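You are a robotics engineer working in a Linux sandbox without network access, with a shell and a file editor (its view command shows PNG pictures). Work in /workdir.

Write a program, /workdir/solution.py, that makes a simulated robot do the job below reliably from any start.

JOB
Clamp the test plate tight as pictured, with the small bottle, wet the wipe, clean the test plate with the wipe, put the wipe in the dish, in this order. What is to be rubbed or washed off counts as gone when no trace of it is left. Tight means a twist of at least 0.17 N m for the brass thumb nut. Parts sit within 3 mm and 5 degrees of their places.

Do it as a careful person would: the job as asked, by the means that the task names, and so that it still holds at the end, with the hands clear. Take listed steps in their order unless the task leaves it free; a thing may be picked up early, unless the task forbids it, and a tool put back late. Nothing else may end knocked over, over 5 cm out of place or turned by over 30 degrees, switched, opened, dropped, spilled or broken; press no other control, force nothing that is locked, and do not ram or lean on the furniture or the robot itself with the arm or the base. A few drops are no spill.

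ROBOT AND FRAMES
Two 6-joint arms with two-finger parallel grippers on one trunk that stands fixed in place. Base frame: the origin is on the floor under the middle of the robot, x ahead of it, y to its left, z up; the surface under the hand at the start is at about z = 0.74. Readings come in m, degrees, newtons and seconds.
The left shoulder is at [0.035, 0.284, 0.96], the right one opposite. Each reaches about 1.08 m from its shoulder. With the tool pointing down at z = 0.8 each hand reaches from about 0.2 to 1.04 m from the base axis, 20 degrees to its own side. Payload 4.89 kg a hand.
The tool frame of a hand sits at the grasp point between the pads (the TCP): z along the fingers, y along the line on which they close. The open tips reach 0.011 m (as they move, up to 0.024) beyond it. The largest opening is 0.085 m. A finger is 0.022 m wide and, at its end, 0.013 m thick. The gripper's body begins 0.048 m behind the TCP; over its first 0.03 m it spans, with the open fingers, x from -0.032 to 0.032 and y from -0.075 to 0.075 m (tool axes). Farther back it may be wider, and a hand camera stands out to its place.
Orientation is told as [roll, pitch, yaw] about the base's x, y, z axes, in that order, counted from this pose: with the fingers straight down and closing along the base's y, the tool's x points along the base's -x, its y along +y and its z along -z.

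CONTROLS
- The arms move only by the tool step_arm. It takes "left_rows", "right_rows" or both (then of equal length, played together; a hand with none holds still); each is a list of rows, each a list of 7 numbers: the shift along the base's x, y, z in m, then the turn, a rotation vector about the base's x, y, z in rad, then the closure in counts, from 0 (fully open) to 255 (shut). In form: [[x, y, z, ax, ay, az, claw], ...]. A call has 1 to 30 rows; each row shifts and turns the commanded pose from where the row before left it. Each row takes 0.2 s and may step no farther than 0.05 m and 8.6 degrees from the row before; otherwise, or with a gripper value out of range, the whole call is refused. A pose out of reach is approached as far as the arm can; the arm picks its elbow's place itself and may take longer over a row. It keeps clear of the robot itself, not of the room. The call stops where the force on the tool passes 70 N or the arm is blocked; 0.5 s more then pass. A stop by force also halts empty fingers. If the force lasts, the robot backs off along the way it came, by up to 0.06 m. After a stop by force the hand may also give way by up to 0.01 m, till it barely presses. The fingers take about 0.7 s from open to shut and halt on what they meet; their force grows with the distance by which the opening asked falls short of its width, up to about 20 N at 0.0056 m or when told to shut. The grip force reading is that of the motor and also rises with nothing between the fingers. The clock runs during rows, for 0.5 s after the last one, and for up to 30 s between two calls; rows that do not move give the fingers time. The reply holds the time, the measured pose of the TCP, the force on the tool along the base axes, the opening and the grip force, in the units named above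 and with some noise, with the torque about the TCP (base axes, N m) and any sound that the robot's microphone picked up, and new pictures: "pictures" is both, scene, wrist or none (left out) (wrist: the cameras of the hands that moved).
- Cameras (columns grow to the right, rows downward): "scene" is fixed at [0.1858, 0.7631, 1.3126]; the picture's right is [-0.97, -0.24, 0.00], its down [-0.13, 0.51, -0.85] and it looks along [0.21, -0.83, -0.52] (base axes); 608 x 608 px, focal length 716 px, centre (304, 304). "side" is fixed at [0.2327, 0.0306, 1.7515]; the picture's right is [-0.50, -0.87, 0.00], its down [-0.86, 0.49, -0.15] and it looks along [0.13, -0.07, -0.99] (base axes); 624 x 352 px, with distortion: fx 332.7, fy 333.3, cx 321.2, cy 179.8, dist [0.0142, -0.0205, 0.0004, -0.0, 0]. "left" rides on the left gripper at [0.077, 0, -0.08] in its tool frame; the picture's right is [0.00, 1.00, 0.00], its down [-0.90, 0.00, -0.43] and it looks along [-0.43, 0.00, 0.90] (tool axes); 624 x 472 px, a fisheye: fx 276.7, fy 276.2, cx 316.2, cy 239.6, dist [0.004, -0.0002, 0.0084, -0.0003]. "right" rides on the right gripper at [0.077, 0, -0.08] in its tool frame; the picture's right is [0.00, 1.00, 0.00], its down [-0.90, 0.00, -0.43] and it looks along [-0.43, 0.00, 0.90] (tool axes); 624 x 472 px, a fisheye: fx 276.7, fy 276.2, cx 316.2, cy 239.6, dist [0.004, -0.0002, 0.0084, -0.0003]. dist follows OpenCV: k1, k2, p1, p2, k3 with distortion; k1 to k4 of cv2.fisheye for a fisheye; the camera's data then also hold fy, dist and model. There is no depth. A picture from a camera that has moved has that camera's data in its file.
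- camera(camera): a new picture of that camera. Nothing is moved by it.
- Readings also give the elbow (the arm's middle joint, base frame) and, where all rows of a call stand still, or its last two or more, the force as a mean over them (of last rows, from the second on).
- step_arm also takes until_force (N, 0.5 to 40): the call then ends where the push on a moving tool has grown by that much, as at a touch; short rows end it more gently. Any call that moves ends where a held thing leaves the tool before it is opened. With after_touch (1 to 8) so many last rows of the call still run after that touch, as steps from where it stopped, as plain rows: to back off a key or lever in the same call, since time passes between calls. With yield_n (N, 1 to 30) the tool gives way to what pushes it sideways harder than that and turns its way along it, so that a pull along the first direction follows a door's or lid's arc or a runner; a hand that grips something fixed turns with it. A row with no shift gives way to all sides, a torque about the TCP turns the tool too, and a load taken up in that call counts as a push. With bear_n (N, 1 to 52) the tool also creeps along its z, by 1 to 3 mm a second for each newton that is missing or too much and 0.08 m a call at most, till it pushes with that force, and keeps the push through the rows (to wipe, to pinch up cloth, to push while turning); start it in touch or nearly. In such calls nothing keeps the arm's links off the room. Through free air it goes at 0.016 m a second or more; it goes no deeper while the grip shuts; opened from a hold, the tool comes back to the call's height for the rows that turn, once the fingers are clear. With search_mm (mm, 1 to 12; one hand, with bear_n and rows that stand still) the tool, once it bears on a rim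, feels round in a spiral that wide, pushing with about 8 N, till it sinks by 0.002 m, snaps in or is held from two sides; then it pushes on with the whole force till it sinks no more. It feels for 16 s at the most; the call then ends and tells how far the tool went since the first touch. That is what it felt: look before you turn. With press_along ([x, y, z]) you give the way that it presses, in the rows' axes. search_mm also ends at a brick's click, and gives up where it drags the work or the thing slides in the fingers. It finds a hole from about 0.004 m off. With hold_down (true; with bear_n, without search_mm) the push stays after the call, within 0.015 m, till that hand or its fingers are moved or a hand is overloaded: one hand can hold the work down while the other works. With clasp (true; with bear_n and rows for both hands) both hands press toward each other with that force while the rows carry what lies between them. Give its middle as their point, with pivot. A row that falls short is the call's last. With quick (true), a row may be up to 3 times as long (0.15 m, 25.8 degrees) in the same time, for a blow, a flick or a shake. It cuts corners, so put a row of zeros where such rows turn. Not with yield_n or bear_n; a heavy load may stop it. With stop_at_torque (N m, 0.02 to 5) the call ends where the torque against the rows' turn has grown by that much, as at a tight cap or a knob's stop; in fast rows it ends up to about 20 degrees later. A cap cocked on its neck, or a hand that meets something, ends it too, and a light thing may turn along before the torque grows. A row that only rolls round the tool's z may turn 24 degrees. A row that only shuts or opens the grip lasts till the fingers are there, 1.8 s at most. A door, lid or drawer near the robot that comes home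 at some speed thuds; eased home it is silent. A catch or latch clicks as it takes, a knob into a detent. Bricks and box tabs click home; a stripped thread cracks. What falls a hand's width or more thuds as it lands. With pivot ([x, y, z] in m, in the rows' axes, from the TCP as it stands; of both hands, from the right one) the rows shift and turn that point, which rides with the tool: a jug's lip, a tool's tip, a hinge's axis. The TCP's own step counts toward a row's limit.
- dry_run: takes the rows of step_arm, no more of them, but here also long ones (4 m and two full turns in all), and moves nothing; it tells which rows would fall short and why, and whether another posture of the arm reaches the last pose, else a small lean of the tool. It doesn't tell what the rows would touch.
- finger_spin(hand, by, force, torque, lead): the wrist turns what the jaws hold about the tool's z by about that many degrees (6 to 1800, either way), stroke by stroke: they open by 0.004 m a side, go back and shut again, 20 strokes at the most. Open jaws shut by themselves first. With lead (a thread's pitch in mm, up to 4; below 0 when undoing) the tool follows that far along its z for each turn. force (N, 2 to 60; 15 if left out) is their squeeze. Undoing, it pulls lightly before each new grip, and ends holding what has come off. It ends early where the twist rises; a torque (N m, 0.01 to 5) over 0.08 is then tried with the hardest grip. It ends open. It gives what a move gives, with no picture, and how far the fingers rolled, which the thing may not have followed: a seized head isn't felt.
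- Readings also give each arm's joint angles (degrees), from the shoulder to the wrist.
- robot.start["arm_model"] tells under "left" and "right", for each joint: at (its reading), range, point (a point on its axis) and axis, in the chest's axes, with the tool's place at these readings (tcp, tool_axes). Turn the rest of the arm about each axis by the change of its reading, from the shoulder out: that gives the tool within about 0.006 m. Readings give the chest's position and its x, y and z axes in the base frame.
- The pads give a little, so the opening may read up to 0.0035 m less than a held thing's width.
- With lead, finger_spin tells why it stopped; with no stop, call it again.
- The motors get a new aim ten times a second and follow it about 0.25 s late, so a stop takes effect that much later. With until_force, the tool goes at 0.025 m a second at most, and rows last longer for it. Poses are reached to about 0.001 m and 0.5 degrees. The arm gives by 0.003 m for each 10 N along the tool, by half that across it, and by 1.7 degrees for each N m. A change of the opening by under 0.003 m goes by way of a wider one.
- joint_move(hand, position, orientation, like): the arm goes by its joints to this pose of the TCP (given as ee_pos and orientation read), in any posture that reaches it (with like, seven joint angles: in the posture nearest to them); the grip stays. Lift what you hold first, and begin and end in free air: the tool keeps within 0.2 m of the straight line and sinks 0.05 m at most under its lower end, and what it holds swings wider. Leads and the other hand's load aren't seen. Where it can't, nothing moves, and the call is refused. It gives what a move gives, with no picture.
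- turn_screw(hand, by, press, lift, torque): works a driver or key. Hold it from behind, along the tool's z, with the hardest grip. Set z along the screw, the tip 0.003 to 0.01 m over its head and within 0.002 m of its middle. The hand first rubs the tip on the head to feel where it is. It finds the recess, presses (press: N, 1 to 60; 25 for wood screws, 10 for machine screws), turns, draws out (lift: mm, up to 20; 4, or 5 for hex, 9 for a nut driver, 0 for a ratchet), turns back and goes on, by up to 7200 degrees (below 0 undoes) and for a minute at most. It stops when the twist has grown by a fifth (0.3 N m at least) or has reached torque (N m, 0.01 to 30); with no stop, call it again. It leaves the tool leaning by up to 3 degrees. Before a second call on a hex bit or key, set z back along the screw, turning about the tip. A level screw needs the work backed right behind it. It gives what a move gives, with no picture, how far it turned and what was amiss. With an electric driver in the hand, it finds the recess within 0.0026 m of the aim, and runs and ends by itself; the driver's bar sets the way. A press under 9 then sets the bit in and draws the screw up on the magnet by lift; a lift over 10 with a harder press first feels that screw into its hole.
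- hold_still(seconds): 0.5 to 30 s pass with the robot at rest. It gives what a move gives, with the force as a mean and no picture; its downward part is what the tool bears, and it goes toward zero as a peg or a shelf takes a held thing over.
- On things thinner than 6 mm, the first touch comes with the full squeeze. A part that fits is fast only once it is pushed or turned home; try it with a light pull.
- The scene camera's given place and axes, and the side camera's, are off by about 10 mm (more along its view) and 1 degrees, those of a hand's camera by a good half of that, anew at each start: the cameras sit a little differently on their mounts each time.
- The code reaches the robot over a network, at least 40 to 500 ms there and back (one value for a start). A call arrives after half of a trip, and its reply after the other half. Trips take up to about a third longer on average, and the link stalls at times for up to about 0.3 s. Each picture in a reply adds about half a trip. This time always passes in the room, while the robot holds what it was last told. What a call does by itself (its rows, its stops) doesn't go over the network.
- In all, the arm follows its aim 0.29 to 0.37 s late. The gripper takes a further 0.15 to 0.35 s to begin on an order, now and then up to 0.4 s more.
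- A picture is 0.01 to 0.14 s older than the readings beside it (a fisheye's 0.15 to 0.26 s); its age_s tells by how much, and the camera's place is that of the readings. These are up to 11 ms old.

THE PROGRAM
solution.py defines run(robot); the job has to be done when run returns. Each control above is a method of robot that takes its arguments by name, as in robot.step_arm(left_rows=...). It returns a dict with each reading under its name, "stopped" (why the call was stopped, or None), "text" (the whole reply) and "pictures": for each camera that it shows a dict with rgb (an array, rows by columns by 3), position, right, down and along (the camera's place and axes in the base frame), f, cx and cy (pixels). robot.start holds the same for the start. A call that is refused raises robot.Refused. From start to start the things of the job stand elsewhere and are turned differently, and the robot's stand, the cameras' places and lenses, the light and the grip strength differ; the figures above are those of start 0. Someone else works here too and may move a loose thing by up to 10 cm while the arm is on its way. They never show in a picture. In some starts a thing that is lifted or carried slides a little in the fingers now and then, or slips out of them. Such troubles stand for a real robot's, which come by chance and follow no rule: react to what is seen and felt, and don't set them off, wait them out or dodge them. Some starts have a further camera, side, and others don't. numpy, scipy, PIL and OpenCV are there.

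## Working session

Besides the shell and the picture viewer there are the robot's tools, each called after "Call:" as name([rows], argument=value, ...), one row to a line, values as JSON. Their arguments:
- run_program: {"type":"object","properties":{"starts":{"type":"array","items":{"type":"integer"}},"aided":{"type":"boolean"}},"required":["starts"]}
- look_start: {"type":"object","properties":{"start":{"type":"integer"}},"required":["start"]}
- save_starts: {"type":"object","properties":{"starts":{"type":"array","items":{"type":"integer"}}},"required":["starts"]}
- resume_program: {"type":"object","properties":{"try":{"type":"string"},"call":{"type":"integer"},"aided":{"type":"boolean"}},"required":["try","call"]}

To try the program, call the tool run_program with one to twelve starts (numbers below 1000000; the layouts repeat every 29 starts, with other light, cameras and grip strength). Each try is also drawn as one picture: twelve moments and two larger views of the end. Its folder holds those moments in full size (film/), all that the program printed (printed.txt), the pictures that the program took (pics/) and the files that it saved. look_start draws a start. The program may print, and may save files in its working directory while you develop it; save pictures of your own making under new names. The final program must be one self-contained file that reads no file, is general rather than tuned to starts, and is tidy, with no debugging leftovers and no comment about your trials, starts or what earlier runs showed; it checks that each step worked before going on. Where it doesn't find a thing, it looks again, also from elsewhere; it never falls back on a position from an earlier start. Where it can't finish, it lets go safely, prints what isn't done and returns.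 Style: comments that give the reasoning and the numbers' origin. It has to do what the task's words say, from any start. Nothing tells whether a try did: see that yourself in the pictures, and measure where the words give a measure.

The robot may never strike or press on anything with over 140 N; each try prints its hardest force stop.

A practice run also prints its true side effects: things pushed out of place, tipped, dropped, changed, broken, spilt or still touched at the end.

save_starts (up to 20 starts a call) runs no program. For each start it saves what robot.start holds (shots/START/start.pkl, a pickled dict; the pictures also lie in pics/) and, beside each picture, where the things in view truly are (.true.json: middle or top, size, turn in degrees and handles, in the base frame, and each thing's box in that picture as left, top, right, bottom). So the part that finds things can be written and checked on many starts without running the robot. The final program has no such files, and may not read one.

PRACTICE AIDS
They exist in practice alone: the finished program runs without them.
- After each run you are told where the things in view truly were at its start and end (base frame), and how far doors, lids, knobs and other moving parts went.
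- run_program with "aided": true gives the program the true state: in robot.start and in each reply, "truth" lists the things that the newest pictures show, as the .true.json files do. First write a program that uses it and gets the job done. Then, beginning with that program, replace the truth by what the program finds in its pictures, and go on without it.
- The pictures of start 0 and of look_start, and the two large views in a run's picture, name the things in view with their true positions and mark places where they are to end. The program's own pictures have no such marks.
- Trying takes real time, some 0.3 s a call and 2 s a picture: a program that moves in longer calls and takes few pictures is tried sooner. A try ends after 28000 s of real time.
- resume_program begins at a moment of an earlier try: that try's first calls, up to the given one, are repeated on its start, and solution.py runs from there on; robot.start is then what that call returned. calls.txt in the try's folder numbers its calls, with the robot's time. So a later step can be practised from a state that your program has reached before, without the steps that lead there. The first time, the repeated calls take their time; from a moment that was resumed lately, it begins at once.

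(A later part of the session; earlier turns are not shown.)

Call:
run_program(starts=[91,0,1,2,6,8,14,19,27,36,98,104], aided=true)

```text
start 91: the program ran to its end; ended at 767 s after 186 calls; force stops 0; side effects: none; picture: runs/063_start91/film.png
truly, at the start (base frame, m): test plate middle [0.371, 0.182, 0.749], turned -1.0 degrees; head clamp bar middle [0.516, 0.248, 0.746], turned -82.0 degrees; tail clamp bar middle [0.638, 0.241, 0.747], turned -94.0 degrees; brass thumb nut middle [0.567, 0.034, 0.747], turned 48.0 degrees; brass thumb nut middle [0.584, 0.082, 0.747], turned -78.0 degrees; small bottle middle [0.577, -0.039, 0.813], turned 75.0 degrees; wipe middle [0.352, -0.26, 0.743]; waste top [0.585, -0.24, 0.744], turned 116.0 degrees; small bottle flip lid middle [0.547, -0.031, 0.902], turned to 130.0 degrees (shut 0.0, open 140.0); small bottle cap middle [0.577, -0.039, 0.88], turned 75.0 degrees; dish middle [0.585, -0.24, 0.751], turned 116.0 degrees; keeper cap middle [0.452, 0.59, 0.874], turned -90.0 degrees; scrap tray middle [0.452, 0.455, 0.757], turned -90.0 degrees; leaflet middle [0.793, 0.038, 0.873], turned -91.0 degrees; gum pipe middle [0.452, 0.695, 0.853], turned -90.0 degrees; steel roller middle [0.452, 0.695, 0.819], turned -90.0 degrees
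truly, at the end (base frame, m): test plate middle [0.402, -0.05, 0.765], turned -90.0 degrees; head clamp bar middle [0.456, -0.05, 0.763], turned -90.0 degrees; tail clamp bar middle [0.339, -0.05, 0.764], turned -90.0 degrees; brass thumb nut middle [0.456, 0.01, 0.777], turned -169.0 degrees; brass thumb nut middle [0.456, -0.11, 0.777], turned 143.0 degrees; small bottle middle [0.611, -0.088, 0.813], turned 75.0 degrees; wipe middle [0.352, -0.26, 0.743]; waste top [0.585, -0.24, 0.744], turned 116.0 degrees; keeper cap middle [0.452, 0.59, 0.874], turned -90.0 degrees; scrap tray middle [0.452, 0.455, 0.757], turned -90.0 degrees
truly, parts that move: small bottle flip lid turns from 0 (shut) to 140 (open) degrees: 130 at the start, 130 to 130 on the way, 130 at the end

start 0: the program ran to its end; ended at 1121 s after 223 calls; force stops 0; side effects: none; picture: runs/063_start0/film.png
truly, at the start (base frame, m): test plate middle [0.33, 0.16, 0.749], turned 85.0 degrees; head clamp bar middle [0.458, 0.247, 0.746], turned 83.0 degrees; tail clamp bar middle [0.585, 0.179, 0.747], turned 88.0 degrees; brass thumb nut middle [0.523, -0.235, 0.747], turned -43.0 degrees; brass thumb nut middle [0.567, 0.025, 0.747], turned -173.0 degrees; small bottle middle [0.377, -0.248, 0.813], turned -88.0 degrees; wipe middle [0.302, -0.26, 0.743]; waste top [0.534, -0.129, 0.744], turned -86.0 degrees; small bottle flip lid middle [0.408, -0.247, 0.902], turned to 130.0 degrees (shut 0.0, open 140.0); small bottle cap middle [0.377, -0.248, 0.88], turned -88.0 degrees; dish middle [0.534, -0.129, 0.751], turned -86.0 degrees; leaflet middle [0.74, -0.086, 0.873], turned -89.0 degrees; scrap tray middle [0.402, 0.455, 0.757], turned -90.0 degrees
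truly, at the end (base frame, m): test plate middle [0.353, -0.049, 0.765], turned -90.0 degrees; head clamp bar middle [0.406, -0.05, 0.763], turned -90.0 degrees; tail clamp bar middle [0.289, -0.05, 0.764], turned -90.0 degrees; brass thumb nut middle [0.406, -0.11, 0.777], turned 134.0 degrees; brass thumb nut middle [0.406, 0.01, 0.777], turned -178.0 degrees; small bottle middle [0.377, -0.248, 0.813], turned -88.0 degrees; wipe middle [0.302, -0.26, 0.743]; waste top [0.534, -0.129, 0.744], turned -86.0 degrees; keeper cap middle [0.402, 0.59, 0.874], turned -90.0 degrees; gum pipe middle [0.402, 0.695, 0.853], turned -90.0 degrees; steel roller middle [0.402, 0.695, 0.819], turned -90.0 degrees; new blue roller middle [0.402, 0.695, 0.786], turned -90.0 degrees; small bottle flip lid middle [0.408, -0.247, 0.902], turned to 130.0 degrees (shut 0.0, open 140.0); small bottle cap middle [0.377, -0.248, 0.88], turned -88.0 degrees; scrap tray middle [0.402, 0.455, 0.757], turned -90.0 degrees
truly, parts that move: small bottle flip lid turns from 0 (shut) to 140 (open) degrees: 130 at the start, 130 to 130 on the way, 130 at the end
[115 441s] Trouble: the silver bar is not where it was
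[118 450s] Trouble: the silver bar is not where it was
[161 603s] Trouble: the nut doesn't run down

start 1: the program ran to its end; ended at 856 s after 379 calls; force stops 0; side effects: pc nut1 on the floor; picture: runs/063_start1/film.png
truly, at the start (base frame, m): test plate middle [0.402, 0.211, 0.749], turned -93.0 degrees; head clamp bar middle [0.563, 0.244, 0.746], turned 109.0 degrees; tail clamp bar middle [0.699, 0.198, 0.747], turned -91.0 degrees; brass thumb nut middle [0.695, -0.011, 0.747], turned 131.0 degrees; brass thumb nut middle [0.471, -0.256, 0.747], turned -116.0 degrees; small bottle middle [0.545, -0.263, 0.813], turned 15.0 degrees; wipe middle [0.402, -0.26, 0.743]; waste top [0.655, -0.15, 0.744], turned -90.0 degrees; small bottle flip lid middle [0.537, -0.233, 0.902], turned to 130.0 degrees (shut 0.0, open 140.0); small bottle cap middle [0.545, -0.263, 0.88], turned 15.0 degrees; dish middle [0.655, -0.15, 0.751], turned -90.0 degrees; leaflet middle [0.837, -0.074, 0.873], turned -88.0 degrees; keeper cap middle [0.502, 0.59, 0.874], turned -90.0 degrees; scrap tray middle [0.502, 0.455, 0.757], turned -90.0 degrees; leaflet middle [0.791, 0.695, 0.873], turned -90.0 degrees; gum pipe middle [0.502, 0.695, 0.853], turned -90.0 degrees
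truly, at the end (base frame, m): test plate middle [0.453, -0.05, 0.765], turned -90.0 degrees; head clamp bar middle [0.506, -0.05, 0.763], turned 90.0 degrees; tail clamp bar middle [0.389, -0.05, 0.764], turned 90.0 degrees; brass thumb nut middle [0.506, 0.01, 0.782], turned -146.0 degrees; brass thumb nut middle [-0.641, -2.069, 0.013], turned 59.0 degrees; small bottle middle [0.635, -0.263, 0.813], turned 14.0 degrees; wipe middle [0.402, -0.26, 0.743]; waste top [0.655, -0.15, 0.744], turned -90.0 degrees; keeper cap middle [0.502, 0.59, 0.874], turned -90.0 degrees; gum pipe middle [0.502, 0.695, 0.853], turned -90.0 degrees; steel roller middle [0.502, 0.695, 0.819], turned -90.0 degrees; keeper cap middle [0.502, 0.8, 0.874], turned -90.0 degrees; new blue roller middle [0.502, 0.695, 0.786], turned -90.0 degrees; scrap tray middle [0.502, 0.455, 0.757], turned -90.0 degrees
truly, parts that move: small bottle flip lid turns from 0 (shut) to 140 (open) degrees: 130 at the start, 130 to 130 on the way, 130 at the end
[64 162s] Trouble: LET GO silver bar at row 6/16
[111 273s] Trouble: LET GO nut at row 10/11
[185 445s] Trouble: LET GO nut at row 20/59
[280 616s] Trouble: the nut is not where it was
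[296 655s] Trouble: the left hand has no clear way
[316 707s] Trouble: the nut is not where it was
[316 707s] FAILED right
[335 748s] Trouble: LET GO red bar at row 7/20

start 2: the program ran to its end; ended at 784 s after 321 calls; force stops 0; side effects: none; picture: runs/063_start2/film.png
truly, at the start (base frame, m): test plate middle [0.327, 0.215, 0.749], turned -93.0 degrees; head clamp bar middle [0.445, 0.253, 0.746], turned -86.0 degrees; tail clamp bar middle [0.516, 0.194, 0.747], turned -91.0 degrees; brass thumb nut middle [0.465, 0.036, 0.747], turned 29.0 degrees; brass thumb nut middle [0.593, 0.202, 0.747], turned 107.0 degrees; small bottle middle [0.557, 0.005, 0.813], turned 102.0 degrees; wipe middle [0.302, -0.26, 0.743]; waste top [0.544, -0.171, 0.744], turned -100.0 degrees; small bottle flip lid middle [0.527, -0.001, 0.902], turned to 130.0 degrees (shut 0.0, open 140.0); small bottle cap middle [0.557, 0.005, 0.88], turned 102.0 degrees; leaflet middle [0.733, -0.031, 0.873], turned -87.0 degrees; dish middle [0.544, -0.171, 0.751], turned -100.0 degrees; keeper cap middle [0.402, 0.59, 0.874], turned -90.0 degrees; scrap tray middle [0.402, 0.455, 0.757], turned -90.0 degrees; gum pipe middle [0.402, 0.695, 0.853], turned -90.0 degrees; leaflet middle [0.691, 0.695, 0.873], turned -90.0 degrees
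truly, at the end (base frame, m): test plate middle [0.352, -0.051, 0.765], turned -89.0 degrees; head clamp bar middle [0.406, -0.049, 0.763], turned 91.0 degrees; tail clamp bar middle [0.289, -0.05, 0.764], turned -90.0 degrees; brass thumb nut middle [0.345, -0.129, 0.769], turned 45.0 degrees; brass thumb nut middle [0.593, 0.202, 0.747], turned 107.0 degrees; small bottle middle [0.58, 0.093, 0.813], turned 101.0 degrees; wipe middle [0.302, -0.26, 0.743]; waste top [0.544, -0.171, 0.744], turned -100.0 degrees; keeper cap middle [0.402, 0.59, 0.874], turned -90.0 degrees; gum pipe middle [0.402, 0.695, 0.853], turned -90.0 degrees; steel roller middle [0.402, 0.695, 0.819], turned -90.0 degrees; keeper cap middle [0.402, 0.8, 0.874], turned -90.0 degrees; new blue roller middle [0.402, 0.695, 0.786], turned -90.0 degrees; scrap tray middle [0.402, 0.455, 0.757], turned -90.0 degrees
truly, parts that move: small bottle flip lid turns from 0 (shut) to 140 (open) degrees: 130 at the start, 130 to 130.1 on the way, 130.1 at the end
[64 162s] Trouble: LET GO silver bar at row 12/16
[148 352s] Trouble: LET GO nut at row 14/35
[192 449s] Trouble: the left hand fell short
[194 456s] Trouble: the nut is not where it was
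[204 485s] Trouble: the nut is not where it was
[204 485s] FAILED left
[217 527s] Trouble: the nut is not where it was
[231 564s] Trouble: the nut is not where it was
[243 602s] Trouble: the nut is not where it was
[255 638s] Trouble: the nut is not where it was
[255 638s] FAILED right
[276 688s] Trouble: LET GO red bar at row 13/18

start 6: the program ran to its end; ended at 589 s after 226 calls; force stops 0; side effects: none; picture: runs/063_start6/film.png
truly, at the start (base frame, m): test plate middle [0.42, 0.206, 0.749], turned 14.0 degrees; head clamp bar middle [0.568, 0.241, 0.746], turned -88.0 degrees; tail clamp bar middle [0.612, 0.219, 0.747], turned -92.0 degrees; brass thumb nut middle [0.686, 0.29, 0.747], turned 119.0 degrees; brass thumb nut middle [0.677, 0.07, 0.747], turned -146.0 degrees; small bottle middle [0.532, -0.277, 0.813], turned -37.0 degrees; wipe middle [0.402, -0.26, 0.743]; waste top [0.628, -0.156, 0.744], turned -93.0 degrees; small bottle flip lid middle [0.55, -0.252, 0.902], turned to 130.0 degrees (shut 0.0, open 140.0); small bottle cap middle [0.532, -0.277, 0.88], turned -37.0 degrees; dish middle [0.628, -0.156, 0.751], turned -93.0 degrees; scrap tray middle [0.502, 0.455, 0.757], turned -90.0 degrees; keeper cap middle [0.502, 0.59, 0.874], turned -90.0 degrees; leaflet middle [0.819, -0.002, 0.873], turned -87.0 degrees; leaflet middle [0.791, 0.695, 0.873], turned -90.0 degrees; gum pipe middle [0.502, 0.695, 0.853], turned -90.0 degrees
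truly, at the end (base frame, m): test plate middle [0.453, -0.049, 0.765], turned -90.0 degrees; head clamp bar middle [0.506, -0.051, 0.763], turned -90.0 degrees; tail clamp bar middle [0.389, -0.05, 0.764], turned 90.0 degrees; brass thumb nut middle [0.506, -0.11, 0.782], turned 170.0 degrees; brass thumb nut middle [0.506, 0.01, 0.782], turned -3.0 degrees; small bottle middle [0.532, -0.277, 0.813], turned -37.0 degrees; wipe middle [0.402, -0.26, 0.743]; waste top [0.628, -0.156, 0.744], turned -93.0 degrees; keeper cap middle [0.502, 0.59, 0.874], turned -90.0 degrees; gum pipe middle [0.502, 0.695, 0.853], turned -90.0 degrees; steel roller middle [0.502, 0.695, 0.819], turned -90.0 degrees; keeper cap middle [0.502, 0.8, 0.874], turned -90.0 degrees; small bottle cap middle [0.532, -0.277, 0.88], turned -37.0 degrees; new blue roller middle [0.502, 0.695, 0.786], turned -90.0 degrees; small bottle flip lid middle [0.55, -0.252, 0.902], turned to 130.0 degrees (shut 0.0, open 140.0); scrap tray middle [0.502, 0.455, 0.757], turned -90.0 degrees
truly, parts that move: small bottle flip lid turns from 0 (shut) to 140 (open) degrees: 130 at the start, 130 to 130 on the way, 130 at the end
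[63 159s] Trouble: LET GO silver bar at row 2/15
[109 263s] Trouble: LET GO nut at row 32/32
[193 498s] Trouble: LET GO red bar at row 5/18

start 8: the program ran to its end; ended at 802 s after 306 calls; force stops 0; side effects: none; picture: runs/063_start8/film.png
truly, at the start (base frame, m): test plate middle [0.362, 0.123, 0.749], turned -93.0 degrees; head clamp bar middle [0.496, 0.165, 0.746], turned -81.0 degrees; tail clamp bar middle [0.551, 0.107, 0.747], turned -92.0 degrees; brass thumb nut middle [0.582, -0.079, 0.747], turned -151.0 degrees; brass thumb nut middle [0.603, 0.028, 0.747], turned 152.0 degrees; small bottle middle [0.438, -0.395, 0.813], turned 94.0 degrees; wipe middle [0.352, -0.36, 0.743]; waste top [0.602, -0.223, 0.744], turned -88.0 degrees; small bottle cap middle [0.438, -0.395, 0.88], turned 94.0 degrees; small bottle flip lid middle [0.407, -0.398, 0.902], turned to 130.0 degrees (shut 0.0, open 140.0); leaflet middle [0.786, -0.054, 0.873], turned -93.0 degrees; dish middle [0.602, -0.223, 0.751], turned -88.0 degrees; scrap tray middle [0.452, 0.355, 0.757], turned -90.0 degrees; light switch rocker middle [0.946, -0.52, 1.143], turned to 7.0 degrees (shut -7.0, open 7.0); keeper cap middle [0.452, 0.49, 0.874], turned -90.0 degrees
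truly, at the end (base frame, m): test plate middle [0.402, -0.15, 0.765], turned -90.0 degrees; head clamp bar middle [0.456, -0.151, 0.763], turned 90.0 degrees; tail clamp bar middle [0.339, -0.15, 0.764], turned -90.0 degrees; brass thumb nut middle [0.456, -0.09, 0.782], turned -176.0 degrees; brass thumb nut middle [0.391, -0.222, 0.769], turned 92.0 degrees; small bottle middle [0.438, -0.395, 0.813], turned 94.0 degrees; wipe middle [0.352, -0.36, 0.743]; waste top [0.602, -0.223, 0.744], turned -88.0 degrees; keeper cap middle [0.452, 0.49, 0.874], turned -90.0 degrees; small bottle flip lid middle [0.407, -0.398, 0.902], turned to 130.0 degrees (shut 0.0, open 140.0); gum pipe middle [0.452, 0.595, 0.853], turned -90.0 degrees; small bottle cap middle [0.438, -0.395, 0.88], turned 94.0 degrees; keeper cap middle [0.452, 0.7, 0.874], turned -90.0 degrees; steel roller middle [0.452, 0.595, 0.819], turned -90.0 degrees; new blue roller middle [0.452, 0.595, 0.786], turned -90.0 degrees
truly, parts that move: small bottle flip lid turns from 0 (shut) to 140 (open) degrees: 130 at the start, 130 to 130 on the way, 130 at the end; light switch rocker turns from -7 (shut) to 7 (open) degrees: 7 at the start, 7 to 7 on the way, 7 at the end
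[39 109s] Trouble: the plate is not where it was
[68 175s] Trouble: LET GO silver bar at row 5/16
[116 280s] Trouble: LET GO nut at row 9/30
[130 313s] Trouble: the nut is not where it was
[191 484s] Trouble: the left hand fell short
[191 484s] FAILED upset
[193 492s] Trouble: the nut is not where it was
[208 547s] Trouble: the nut is not where it was
[222 596s] Trouble: the nut is not where it was
[242 654s] Trouble: the nut is not in the fingers as it should be
[242 654s] FAILED right
[267 714s] Trouble: LET GO red bar at row 10/18

start 14: the program ran to its end; ended at 482 s after 175 calls; force stops 0; side effects: none; picture: runs/063_start14/film.png
truly, at the start (base frame, m): test plate middle [0.744, 0.244, 0.749], turned -138.0 degrees; head clamp bar middle [0.858, 0.16, 0.746], turned -128.0 degrees; tail clamp bar middle [0.833, 0.054, 0.747], turned -134.0 degrees; brass thumb nut middle [0.793, -0.097, 0.747], turned 56.0 degrees; brass thumb nut middle [0.703, -0.088, 0.747], turned 37.0 degrees; small bottle middle [0.591, -0.315, 0.813], turned 123.0 degrees; wipe middle [0.383, -0.115, 0.743]; waste top [0.647, -0.205, 0.744], turned -126.0 degrees; small bottle flip lid middle [0.565, -0.332, 0.902], turned to 130.0 degrees (shut 0.0, open 140.0); small bottle cap middle [0.591, -0.315, 0.88], turned 123.0 degrees; dish middle [0.647, -0.205, 0.751], turned -126.0 degrees; leaflet middle [0.929, -0.201, 0.873], turned -130.0 degrees; keeper cap middle [1.055, 0.416, 0.874], turned -135.0 degrees; scrap tray middle [0.96, 0.32, 0.757], turned -135.0 degrees
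truly, at the end (base frame, m): test plate middle [0.567, -0.002, 0.765], turned -135.0 degrees; head clamp bar middle [0.605, -0.04, 0.763], turned -135.0 degrees; tail clamp bar middle [0.833, 0.054, 0.747], turned -134.0 degrees; brass thumb nut middle [0.793, -0.097, 0.747], turned 56.0 degrees; brass thumb nut middle [0.812, -0.175, 0.753], turned 48.0 degrees; small bottle middle [0.591, -0.315, 0.813], turned 123.0 degrees; wipe middle [0.383, -0.115, 0.743]; waste top [0.647, -0.205, 0.744], turned -126.0 degrees; leaflet middle [0.929, -0.201, 0.873], turned -130.0 degrees; dish middle [0.647, -0.205, 0.751], turned -126.0 degrees; small bottle cap middle [0.591, -0.315, 0.88], turned 123.0 degrees; small bottle flip lid middle [0.565, -0.332, 0.902], turned to 130.0 degrees (shut 0.0, open 140.0)
truly, parts that move: small bottle flip lid turns from 0 (shut) to 140 (open) degrees: 130 at the start, 130 to 130 on the way, 130 at the end
[63 185s] Trouble: LET GO silver bar at row 6/16
[109 306s] Trouble: LET GO nut at row 1/8
[130 369s] Trouble: the nut is not in the fingers as it should be
[151 424s] Trouble: the nut is not in the fingers as it should be
[171 474s] Trouble: the nut is not in the fingers as it should be
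[171 474s] FAILED left
Traceback (most recent call last):
  File "solution.py", line 2246, in run
    try: _run(spy)
         ~~~~^^^^^
  File "solution.py", line 2198, in run
    if not job.persist(step, 1 if name == 'upset' else 4):
           ~~~~~~~~~~~^^^^^^^^^^^^^^^^^^^^^^^^^^^^^^^^^^^
  File "solution.py", line 2115, in persist
    step()
    ~~~~^^
  File "solution.py", line 2183, in upset
    nut = max(job.nuts, key=lambda nut: apart(nut.frame, job.on_base(STUD_X, STUD_Y)))
  File "solution.py", line 2183, in <lambda>
    nut = max(job.nuts, key=lambda nut: apart(nut.frame, job.on_base(STUD_X, STUD_Y)))
                                        ~~~~~^^^^^^^^^^^^^^^^^^^^^^^^^^^^^^^^^^^^^^^^
  File "solution.py", line 93, in apart
    return np.hypot(*(A[:2, 3] - B[:2, 3]))
                      ~^^^^^^^
TypeError: 'NoneType' object is not subscriptable

start 19: the program ran to its end; ended at 365 s after 146 calls; force stops 0; side effects: none; picture: runs/063_start19/film.png
truly, at the start (base frame, m): test plate middle [0.401, 0.243, 0.749], turned -94.0 degrees; head clamp bar middle [0.553, 0.217, 0.746], turned -95.0 degrees; tail clamp bar middle [0.677, 0.124, 0.747], turned -100.0 degrees; brass thumb nut middle [0.638, 0.329, 0.747], turned 178.0 degrees; brass thumb nut middle [0.601, 0.057, 0.747], turned 167.0 degrees; small bottle middle [0.489, -0.292, 0.813], turned -50.0 degrees; wipe middle [0.402, -0.26, 0.743]; waste top [0.63, -0.206, 0.744], turned 67.0 degrees; small bottle flip lid middle [0.513, -0.273, 0.902], turned to 130.0 degrees (shut 0.0, open 140.0); small bottle cap middle [0.489, -0.292, 0.88], turned -50.0 degrees; scrap tray middle [0.502, 0.455, 0.757], turned -90.0 degrees; keeper cap middle [0.502, 0.59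, 0.874], turned -90.0 degrees; dish middle [0.63, -0.206, 0.751], turned 67.0 degrees; gum pipe middle [0.502, 0.695, 0.853], turned -90.0 degrees; leaflet middle [0.839, 0.006, 0.873], turned -85.0 degrees; steel roller middle [0.502, 0.695, 0.819], turned -90.0 degrees
truly, at the end (base frame, m): test plate middle [0.453, -0.05, 0.765], turned -90.0 degrees; head clamp bar middle [0.506, -0.05, 0.763], turned -90.0 degrees; tail clamp bar middle [0.677, 0.124, 0.747], turned -99.0 degrees; brass thumb nut middle [0.638, 0.329, 0.747], turned 178.0 degrees; brass thumb nut middle [0.733, -0.115, 0.753], turned 91.0 degrees; small bottle middle [0.489, -0.292, 0.813], turned -50.0 degrees; wipe middle [0.402, -0.26, 0.743]; waste top [0.63, -0.206, 0.744], turned 67.0 degrees; scrap tray middle [0.502, 0.455, 0.757], turned -90.0 degrees; keeper cap middle [0.502, 0.59, 0.874], turned -90.0 degrees; small bottle cap middle [0.489, -0.292, 0.88], turned -50.0 degrees; small bottle flip lid middle [0.513, -0.273, 0.902], turned to 130.0 degrees (shut 0.0, open 140.0); leaflet middle [0.839, 0.006, 0.873], turned -85.0 degrees; gum pipe middle [0.502, 0.695, 0.853], turned -90.0 degrees; steel roller middle [0.502, 0.695, 0.819], turned -90.0 degrees; leaflet middle [0.791, 0.695, 0.873], turned -90.0 degrees
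truly, parts that move: small bottle flip lid turns from 0 (shut) to 140 (open) degrees: 130 at the start, 130 to 130 on the way, 130 at the end
[63 162s] Trouble: LET GO silver bar at row 2/14
[107 261s] Trouble: LET GO nut at row 3/32
[122 302s] Trouble: the nut is not where it was
[134 335s] Trouble: the nut is not where it was
[145 363s] Trouble: the nut is not where it was
[145 363s] FAILED left
Traceback (most recent call last):
  File "solution.py", line 2246, in run
    try: _run(spy)
         ~~~~^^^^^
  File "solution.py", line 2198, in run
    if not job.persist(step, 1 if name == 'upset' else 4):
           ~~~~~~~~~~~^^^^^^^^^^^^^^^^^^^^^^^^^^^^^^^^^^^
  File "solution.py", line 2115, in persist
    step()
    ~~~~^^
  File "solution.py", line 2183, in upset
    nut = max(job.nuts, key=lambda nut: apart(nut.frame, job.on_base(STUD_X, STUD_Y)))
  File "solution.py", line 2183, in <lambda>
    nut = max(job.nuts, key=lambda nut: apart(nut.frame, job.on_base(STUD_X, STUD_Y)))
                                        ~~~~~^^^^^^^^^^^^^^^^^^^^^^^^^^^^^^^^^^^^^^^^
  File "solution.py", line 93, in apart
    return np.hypot(*(A[:2, 3] - B[:2, 3]))
                      ~^^^^^^^
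TypeError: 'NoneType' object is not subscriptable

start 27: the program ran to its end; ended at 770 s after 309 calls; force stops 0; side effects: none; picture: runs/063_start27/film.png
truly, at the start (base frame, m): test plate middle [0.623, 0.221, 0.749], turned 98.0 degrees; head clamp bar middle [0.761, 0.265, 0.746], turned -93.0 degrees; tail clamp bar middle [0.834, 0.186, 0.747], turned -101.0 degrees; brass thumb nut middle [0.8, 0.006, 0.747], turned -165.0 degrees; brass thumb nut middle [0.645, -0.324, 0.747], turned 47.0 degrees; small bottle middle [0.771, -0.318, 0.813], turned 76.0 degrees; wipe middle [0.602, -0.26, 0.743]; waste top [0.812, -0.196, 0.744], turned -100.0 degrees; small bottle flip lid middle [0.741, -0.311, 0.902], turned to 130.0 degrees (shut 0.0, open 140.0); small bottle cap middle [0.771, -0.318, 0.88], turned 76.0 degrees; dish middle [0.812, -0.196, 0.751], turned -100.0 degrees; scrap tray middle [0.702, 0.455, 0.757], turned -90.0 degrees; keeper cap middle [0.702, 0.59, 0.874], turned -90.0 degrees
truly, at the end (base frame, m): test plate middle [0.653, -0.051, 0.765], turned -90.0 degrees; head clamp bar middle [0.706, -0.05, 0.763], turned -90.0 degrees; tail clamp bar middle [0.589, -0.05, 0.764], turned -90.0 degrees; brass thumb nut middle [0.852, -0.033, 0.752], turned 43.0 degrees; brass thumb nut middle [0.645, -0.324, 0.747], turned 47.0 degrees; small bottle middle [0.771, -0.318, 0.813], turned 76.0 degrees; wipe middle [0.602, -0.26, 0.743]; waste top [0.812, -0.196, 0.744], turned -100.0 degrees; keeper cap middle [0.702, 0.59, 0.874], turned -90.0 degrees
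truly, parts that move: small bottle flip lid turns from 0 (shut) to 140 (open) degrees: 130 at the start, 130 to 130 on the way, 130 at the end
[39 105s] Trouble: the plate is not where it was
[68 171s] Trouble: LET GO silver bar at row 8/16
[122 281s] Trouble: LET GO nut at row 25/32
[137 328s] Trouble: the nut is not where it was
[157 392s] Trouble: the nut is not in the fingers as it should be
[172 427s] Trouble: the nut is not where it was
[172 427s] FAILED left
[189 468s] Trouble: the nut is not in the fingers as it should be
[203 497s] Trouble: the nut is not where it was
[220 545s] Trouble: the nut is not in the fingers as it should be
[236 590s] Trouble: the nut is not where it was
[236 590s] FAILED right
[256 636s] Trouble: LET GO red bar at row 9/18

start 36: the program ran to its end; ended at 709 s after 288 calls; force stops 0; side effects: none; picture: runs/063_start36/film.png
truly, at the start (base frame, m): test plate middle [0.449, 0.211, 0.749], turned -90.0 degrees; head clamp bar middle [0.558, 0.27, 0.746], turned -92.0 degrees; tail clamp bar middle [0.652, 0.139, 0.747], turned -93.0 degrees; brass thumb nut middle [0.512, -0.315, 0.747], turned 61.0 degrees; brass thumb nut middle [0.571, 0.069, 0.747], turned -158.0 degrees; small bottle middle [0.481, -0.232, 0.813], turned 159.0 degrees; wipe middle [0.402, -0.26, 0.743]; waste top [0.658, -0.19, 0.744], turned -171.0 degrees; small bottle flip lid middle [0.47, -0.26, 0.902], turned to 130.0 degrees (shut 0.0, open 140.0); small bottle cap middle [0.481, -0.232, 0.88], turned 159.0 degrees; dish middle [0.658, -0.19, 0.751], turned -171.0 degrees; keeper cap middle [0.502, 0.59, 0.874], turned -90.0 degrees; scrap tray middle [0.502, 0.455, 0.757], turned -90.0 degrees; leaflet middle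 [0.818, 0.116, 0.873], turned -86.0 degrees
truly, at the end (base frame, m): test plate middle [0.453, -0.05, 0.765], turned -90.0 degrees; head clamp bar middle [0.505, -0.05, 0.763], turned -90.0 degrees; tail clamp bar middle [0.389, -0.05, 0.764], turned -90.0 degrees; brass thumb nut middle [0.512, -0.315, 0.747], turned 61.0 degrees; brass thumb nut middle [0.452, -0.125, 0.769], turned -97.0 degrees; small bottle middle [0.481, -0.232, 0.813], turned 159.0 degrees; wipe middle [0.402, -0.26, 0.743]; waste top [0.658, -0.19, 0.744], turned -171.0 degrees; small bottle flip lid middle [0.47, -0.26, 0.902], turned to 130.0 degrees (shut 0.0, open 140.0); new blue roller middle [0.502, 0.695, 0.786], turned -90.0 degrees; small bottle cap middle [0.481, -0.232, 0.88], turned 159.0 degrees; scrap tray middle [0.502, 0.455, 0.757], turned -90.0 degrees
truly, parts that move: small bottle flip lid turns from 0 (shut) to 140 (open) degrees: 130 at the start, 130 to 130 on the way, 130 at the end
[67 165s] Trouble: LET GO silver bar at row 3/16
[114 268s] Trouble: LET GO nut at row 21/32
[128 301s] Trouble: the nut is not where it was
[153 356s] Trouble: the nut is not where it was
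[167 394s] Trouble: the nut is not where it was
[167 394s] FAILED left
[180 432s] Trouble: the nut is not where it was
[198 480s] Trouble: the nut is not in the fingers as it should be
[215 525s] Trouble: the nut is not where it was
[229 567s] Trouble: the nut is not where it was
[229 567s] FAILED right
[249 613s] Trouble: LET GO red bar at row 7/17

start 98: the program ran to its end; ended at 1261 s after 336 calls; force stops 0; side effects: none; picture: runs/063_start98/film.png
truly, at the start (base frame, m): test plate middle [0.316, 0.091, 0.749], turned 70.0 degrees; head clamp bar middle [0.458, 0.222, 0.746], turned -86.0 degrees; tail clamp bar middle [0.507, 0.195, 0.747], turned -90.0 degrees; brass thumb nut middle [0.59, 0.119, 0.747], turned 34.0 degrees; brass thumb nut middle [0.495, -0.004, 0.747], turned -127.0 degrees; small bottle middle [0.431, -0.259, 0.813], turned 55.0 degrees; wipe middle [0.302, -0.26, 0.743]; waste top [0.547, -0.161, 0.744], turned -91.0 degrees; small bottle cap middle [0.431, -0.259, 0.88], turned 55.0 degrees; small bottle flip lid middle [0.406, -0.241, 0.902], turned to 130.0 degrees (shut 0.0, open 140.0); dish middle [0.547, -0.161, 0.751], turned -91.0 degrees; leaflet middle [0.753, -0.034, 0.873], turned -84.0 degrees; keeper cap middle [0.402, 0.59, 0.874], turned -90.0 degrees; scrap tray middle [0.402, 0.455, 0.757], turned -90.0 degrees; leaflet middle [0.691, 0.695, 0.873], turned -90.0 degrees; gum pipe middle [0.402, 0.695, 0.853], turned -90.0 degrees
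truly, at the end (base frame, m): test plate middle [0.353, -0.05, 0.765], turned -90.0 degrees; head clamp bar middle [0.407, -0.05, 0.763], turned -90.0 degrees; tail clamp bar middle [0.508, 0.195, 0.747], turned -89.0 degrees; brass thumb nut middle [0.59, 0.119, 0.747], turned 34.0 degrees; brass thumb nut middle [0.381, 0.313, 0.752], turned -62.0 degrees; small bottle middle [0.431, -0.259, 0.813], turned 55.0 degrees; wipe middle [0.302, -0.26, 0.743]; waste top [0.547, -0.161, 0.744], turned -91.0 degrees; keeper cap middle [0.402, 0.59, 0.874], turned -90.0 degrees; gum pipe middle [0.402, 0.695, 0.853], turned -90.0 degrees; steel roller middle [0.402, 0.695, 0.819], turned -90.0 degrees; keeper cap middle [0.402, 0.8, 0.874], turned -90.0 degrees; new blue roller middle [0.402, 0.695, 0.786], turned -90.0 degrees; small bottle flip lid middle [0.406, -0.241, 0.902], turned to 130.0 degrees (shut 0.0, open 140.0); small bottle cap middle [0.431, -0.259, 0.88], turned 55.0 degrees; scrap tray middle [0.402, 0.455, 0.757], turned -90.0 degrees
truly, parts that move: small bottle flip lid turns from 0 (shut) to 140 (open) degrees: 130 at the start, 130 to 130 on the way, 130 at the end
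[252 1008s] Trouble: LET GO silver bar at row 14/15
[281 1087s] Trouble: LET GO nut at row 20/30
[294 1122s] Trouble: the nut is not where it was
[313 1178s] Trouble: the nut is not in the fingers as it should be
[333 1250s] Trouble: the nut is not where it was
[333 1250s] FAILED left
[334 1254s] TIME UP

start 104: the program ran to its end; ended at 1013 s after 428 calls; force stops 0; side effects: none; picture: runs/063_start104/film.png
truly, at the start (base frame, m): test plate middle [0.31, 0.203, 0.749], turned 4.0 degrees; head clamp bar middle [0.475, 0.261, 0.746], turned -81.0 degrees; tail clamp bar middle [0.526, 0.307, 0.747], turned -90.0 degrees; brass thumb nut middle [0.386, -0.164, 0.747], turned 104.0 degrees; brass thumb nut middle [0.573, 0.187, 0.747], turned 105.0 degrees; small bottle middle [0.533, -0.222, 0.813], turned 52.0 degrees; wipe middle [0.302, -0.21, 0.743]; waste top [0.531, -0.083, 0.744], turned -88.0 degrees; small bottle flip lid middle [0.508, -0.203, 0.902], turned to 130.0 degrees (shut 0.0, open 140.0); small bottle cap middle [0.533, -0.222, 0.88], turned 52.0 degrees; dish middle [0.531, -0.083, 0.751], turned -88.0 degrees; leaflet middle [0.734, 0.064, 0.873], turned -94.0 degrees; scrap tray middle [0.402, 0.505, 0.757], turned -90.0 degrees; keeper cap middle [0.402, 0.64, 0.874], turned -90.0 degrees
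truly, at the end (base frame, m): test plate middle [0.352, -0.001, 0.765], turned -90.0 degrees; head clamp bar middle [0.405, -0.001, 0.763], turned 90.0 degrees; tail clamp bar middle [0.289, 0.0, 0.764], turned -90.0 degrees; brass thumb nut middle [0.421, -0.068, 0.781], turned 93.0 degrees; brass thumb nut middle [0.406, 0.06, 0.782], turned -106.0 degrees; small bottle middle [0.548, -0.221, 0.813], turned 52.0 degrees; wipe middle [0.302, -0.21, 0.743]; waste top [0.531, -0.083, 0.744], turned -88.0 degrees; keeper cap middle [0.402, 0.64, 0.874], turned -90.0 degrees; gum pipe middle [0.402, 0.745, 0.853], turned -90.0 degrees; steel roller middle [0.402, 0.745, 0.819], turned -90.0 degrees; scrap tray middle [0.402, 0.505, 0.757], turned -90.0 degrees; keeper cap middle [0.402, 0.85, 0.874], turned -90.0 degrees; new blue roller middle [0.402, 0.745, 0.786], turned -90.0 degrees
truly, parts that move: small bottle flip lid turns from 0 (shut) to 140 (open) degrees: 130 at the start, 130 to 130.1 on the way, 130.1 at the end
[90 290s] Trouble: LET GO silver bar at row 3/14
[138 405s] Trouble: LET GO nut at row 7/12
[172 524s] Trouble: the nut is not where it was
[216 632s] Trouble: LET GO nut at row 11/14
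[319 772s] Trouble: no place to look from
[387 887s] Trouble: no place to look from
[387 887s] FAILED right
[397 923s] Trouble: LET GO red bar at row 1/20
```

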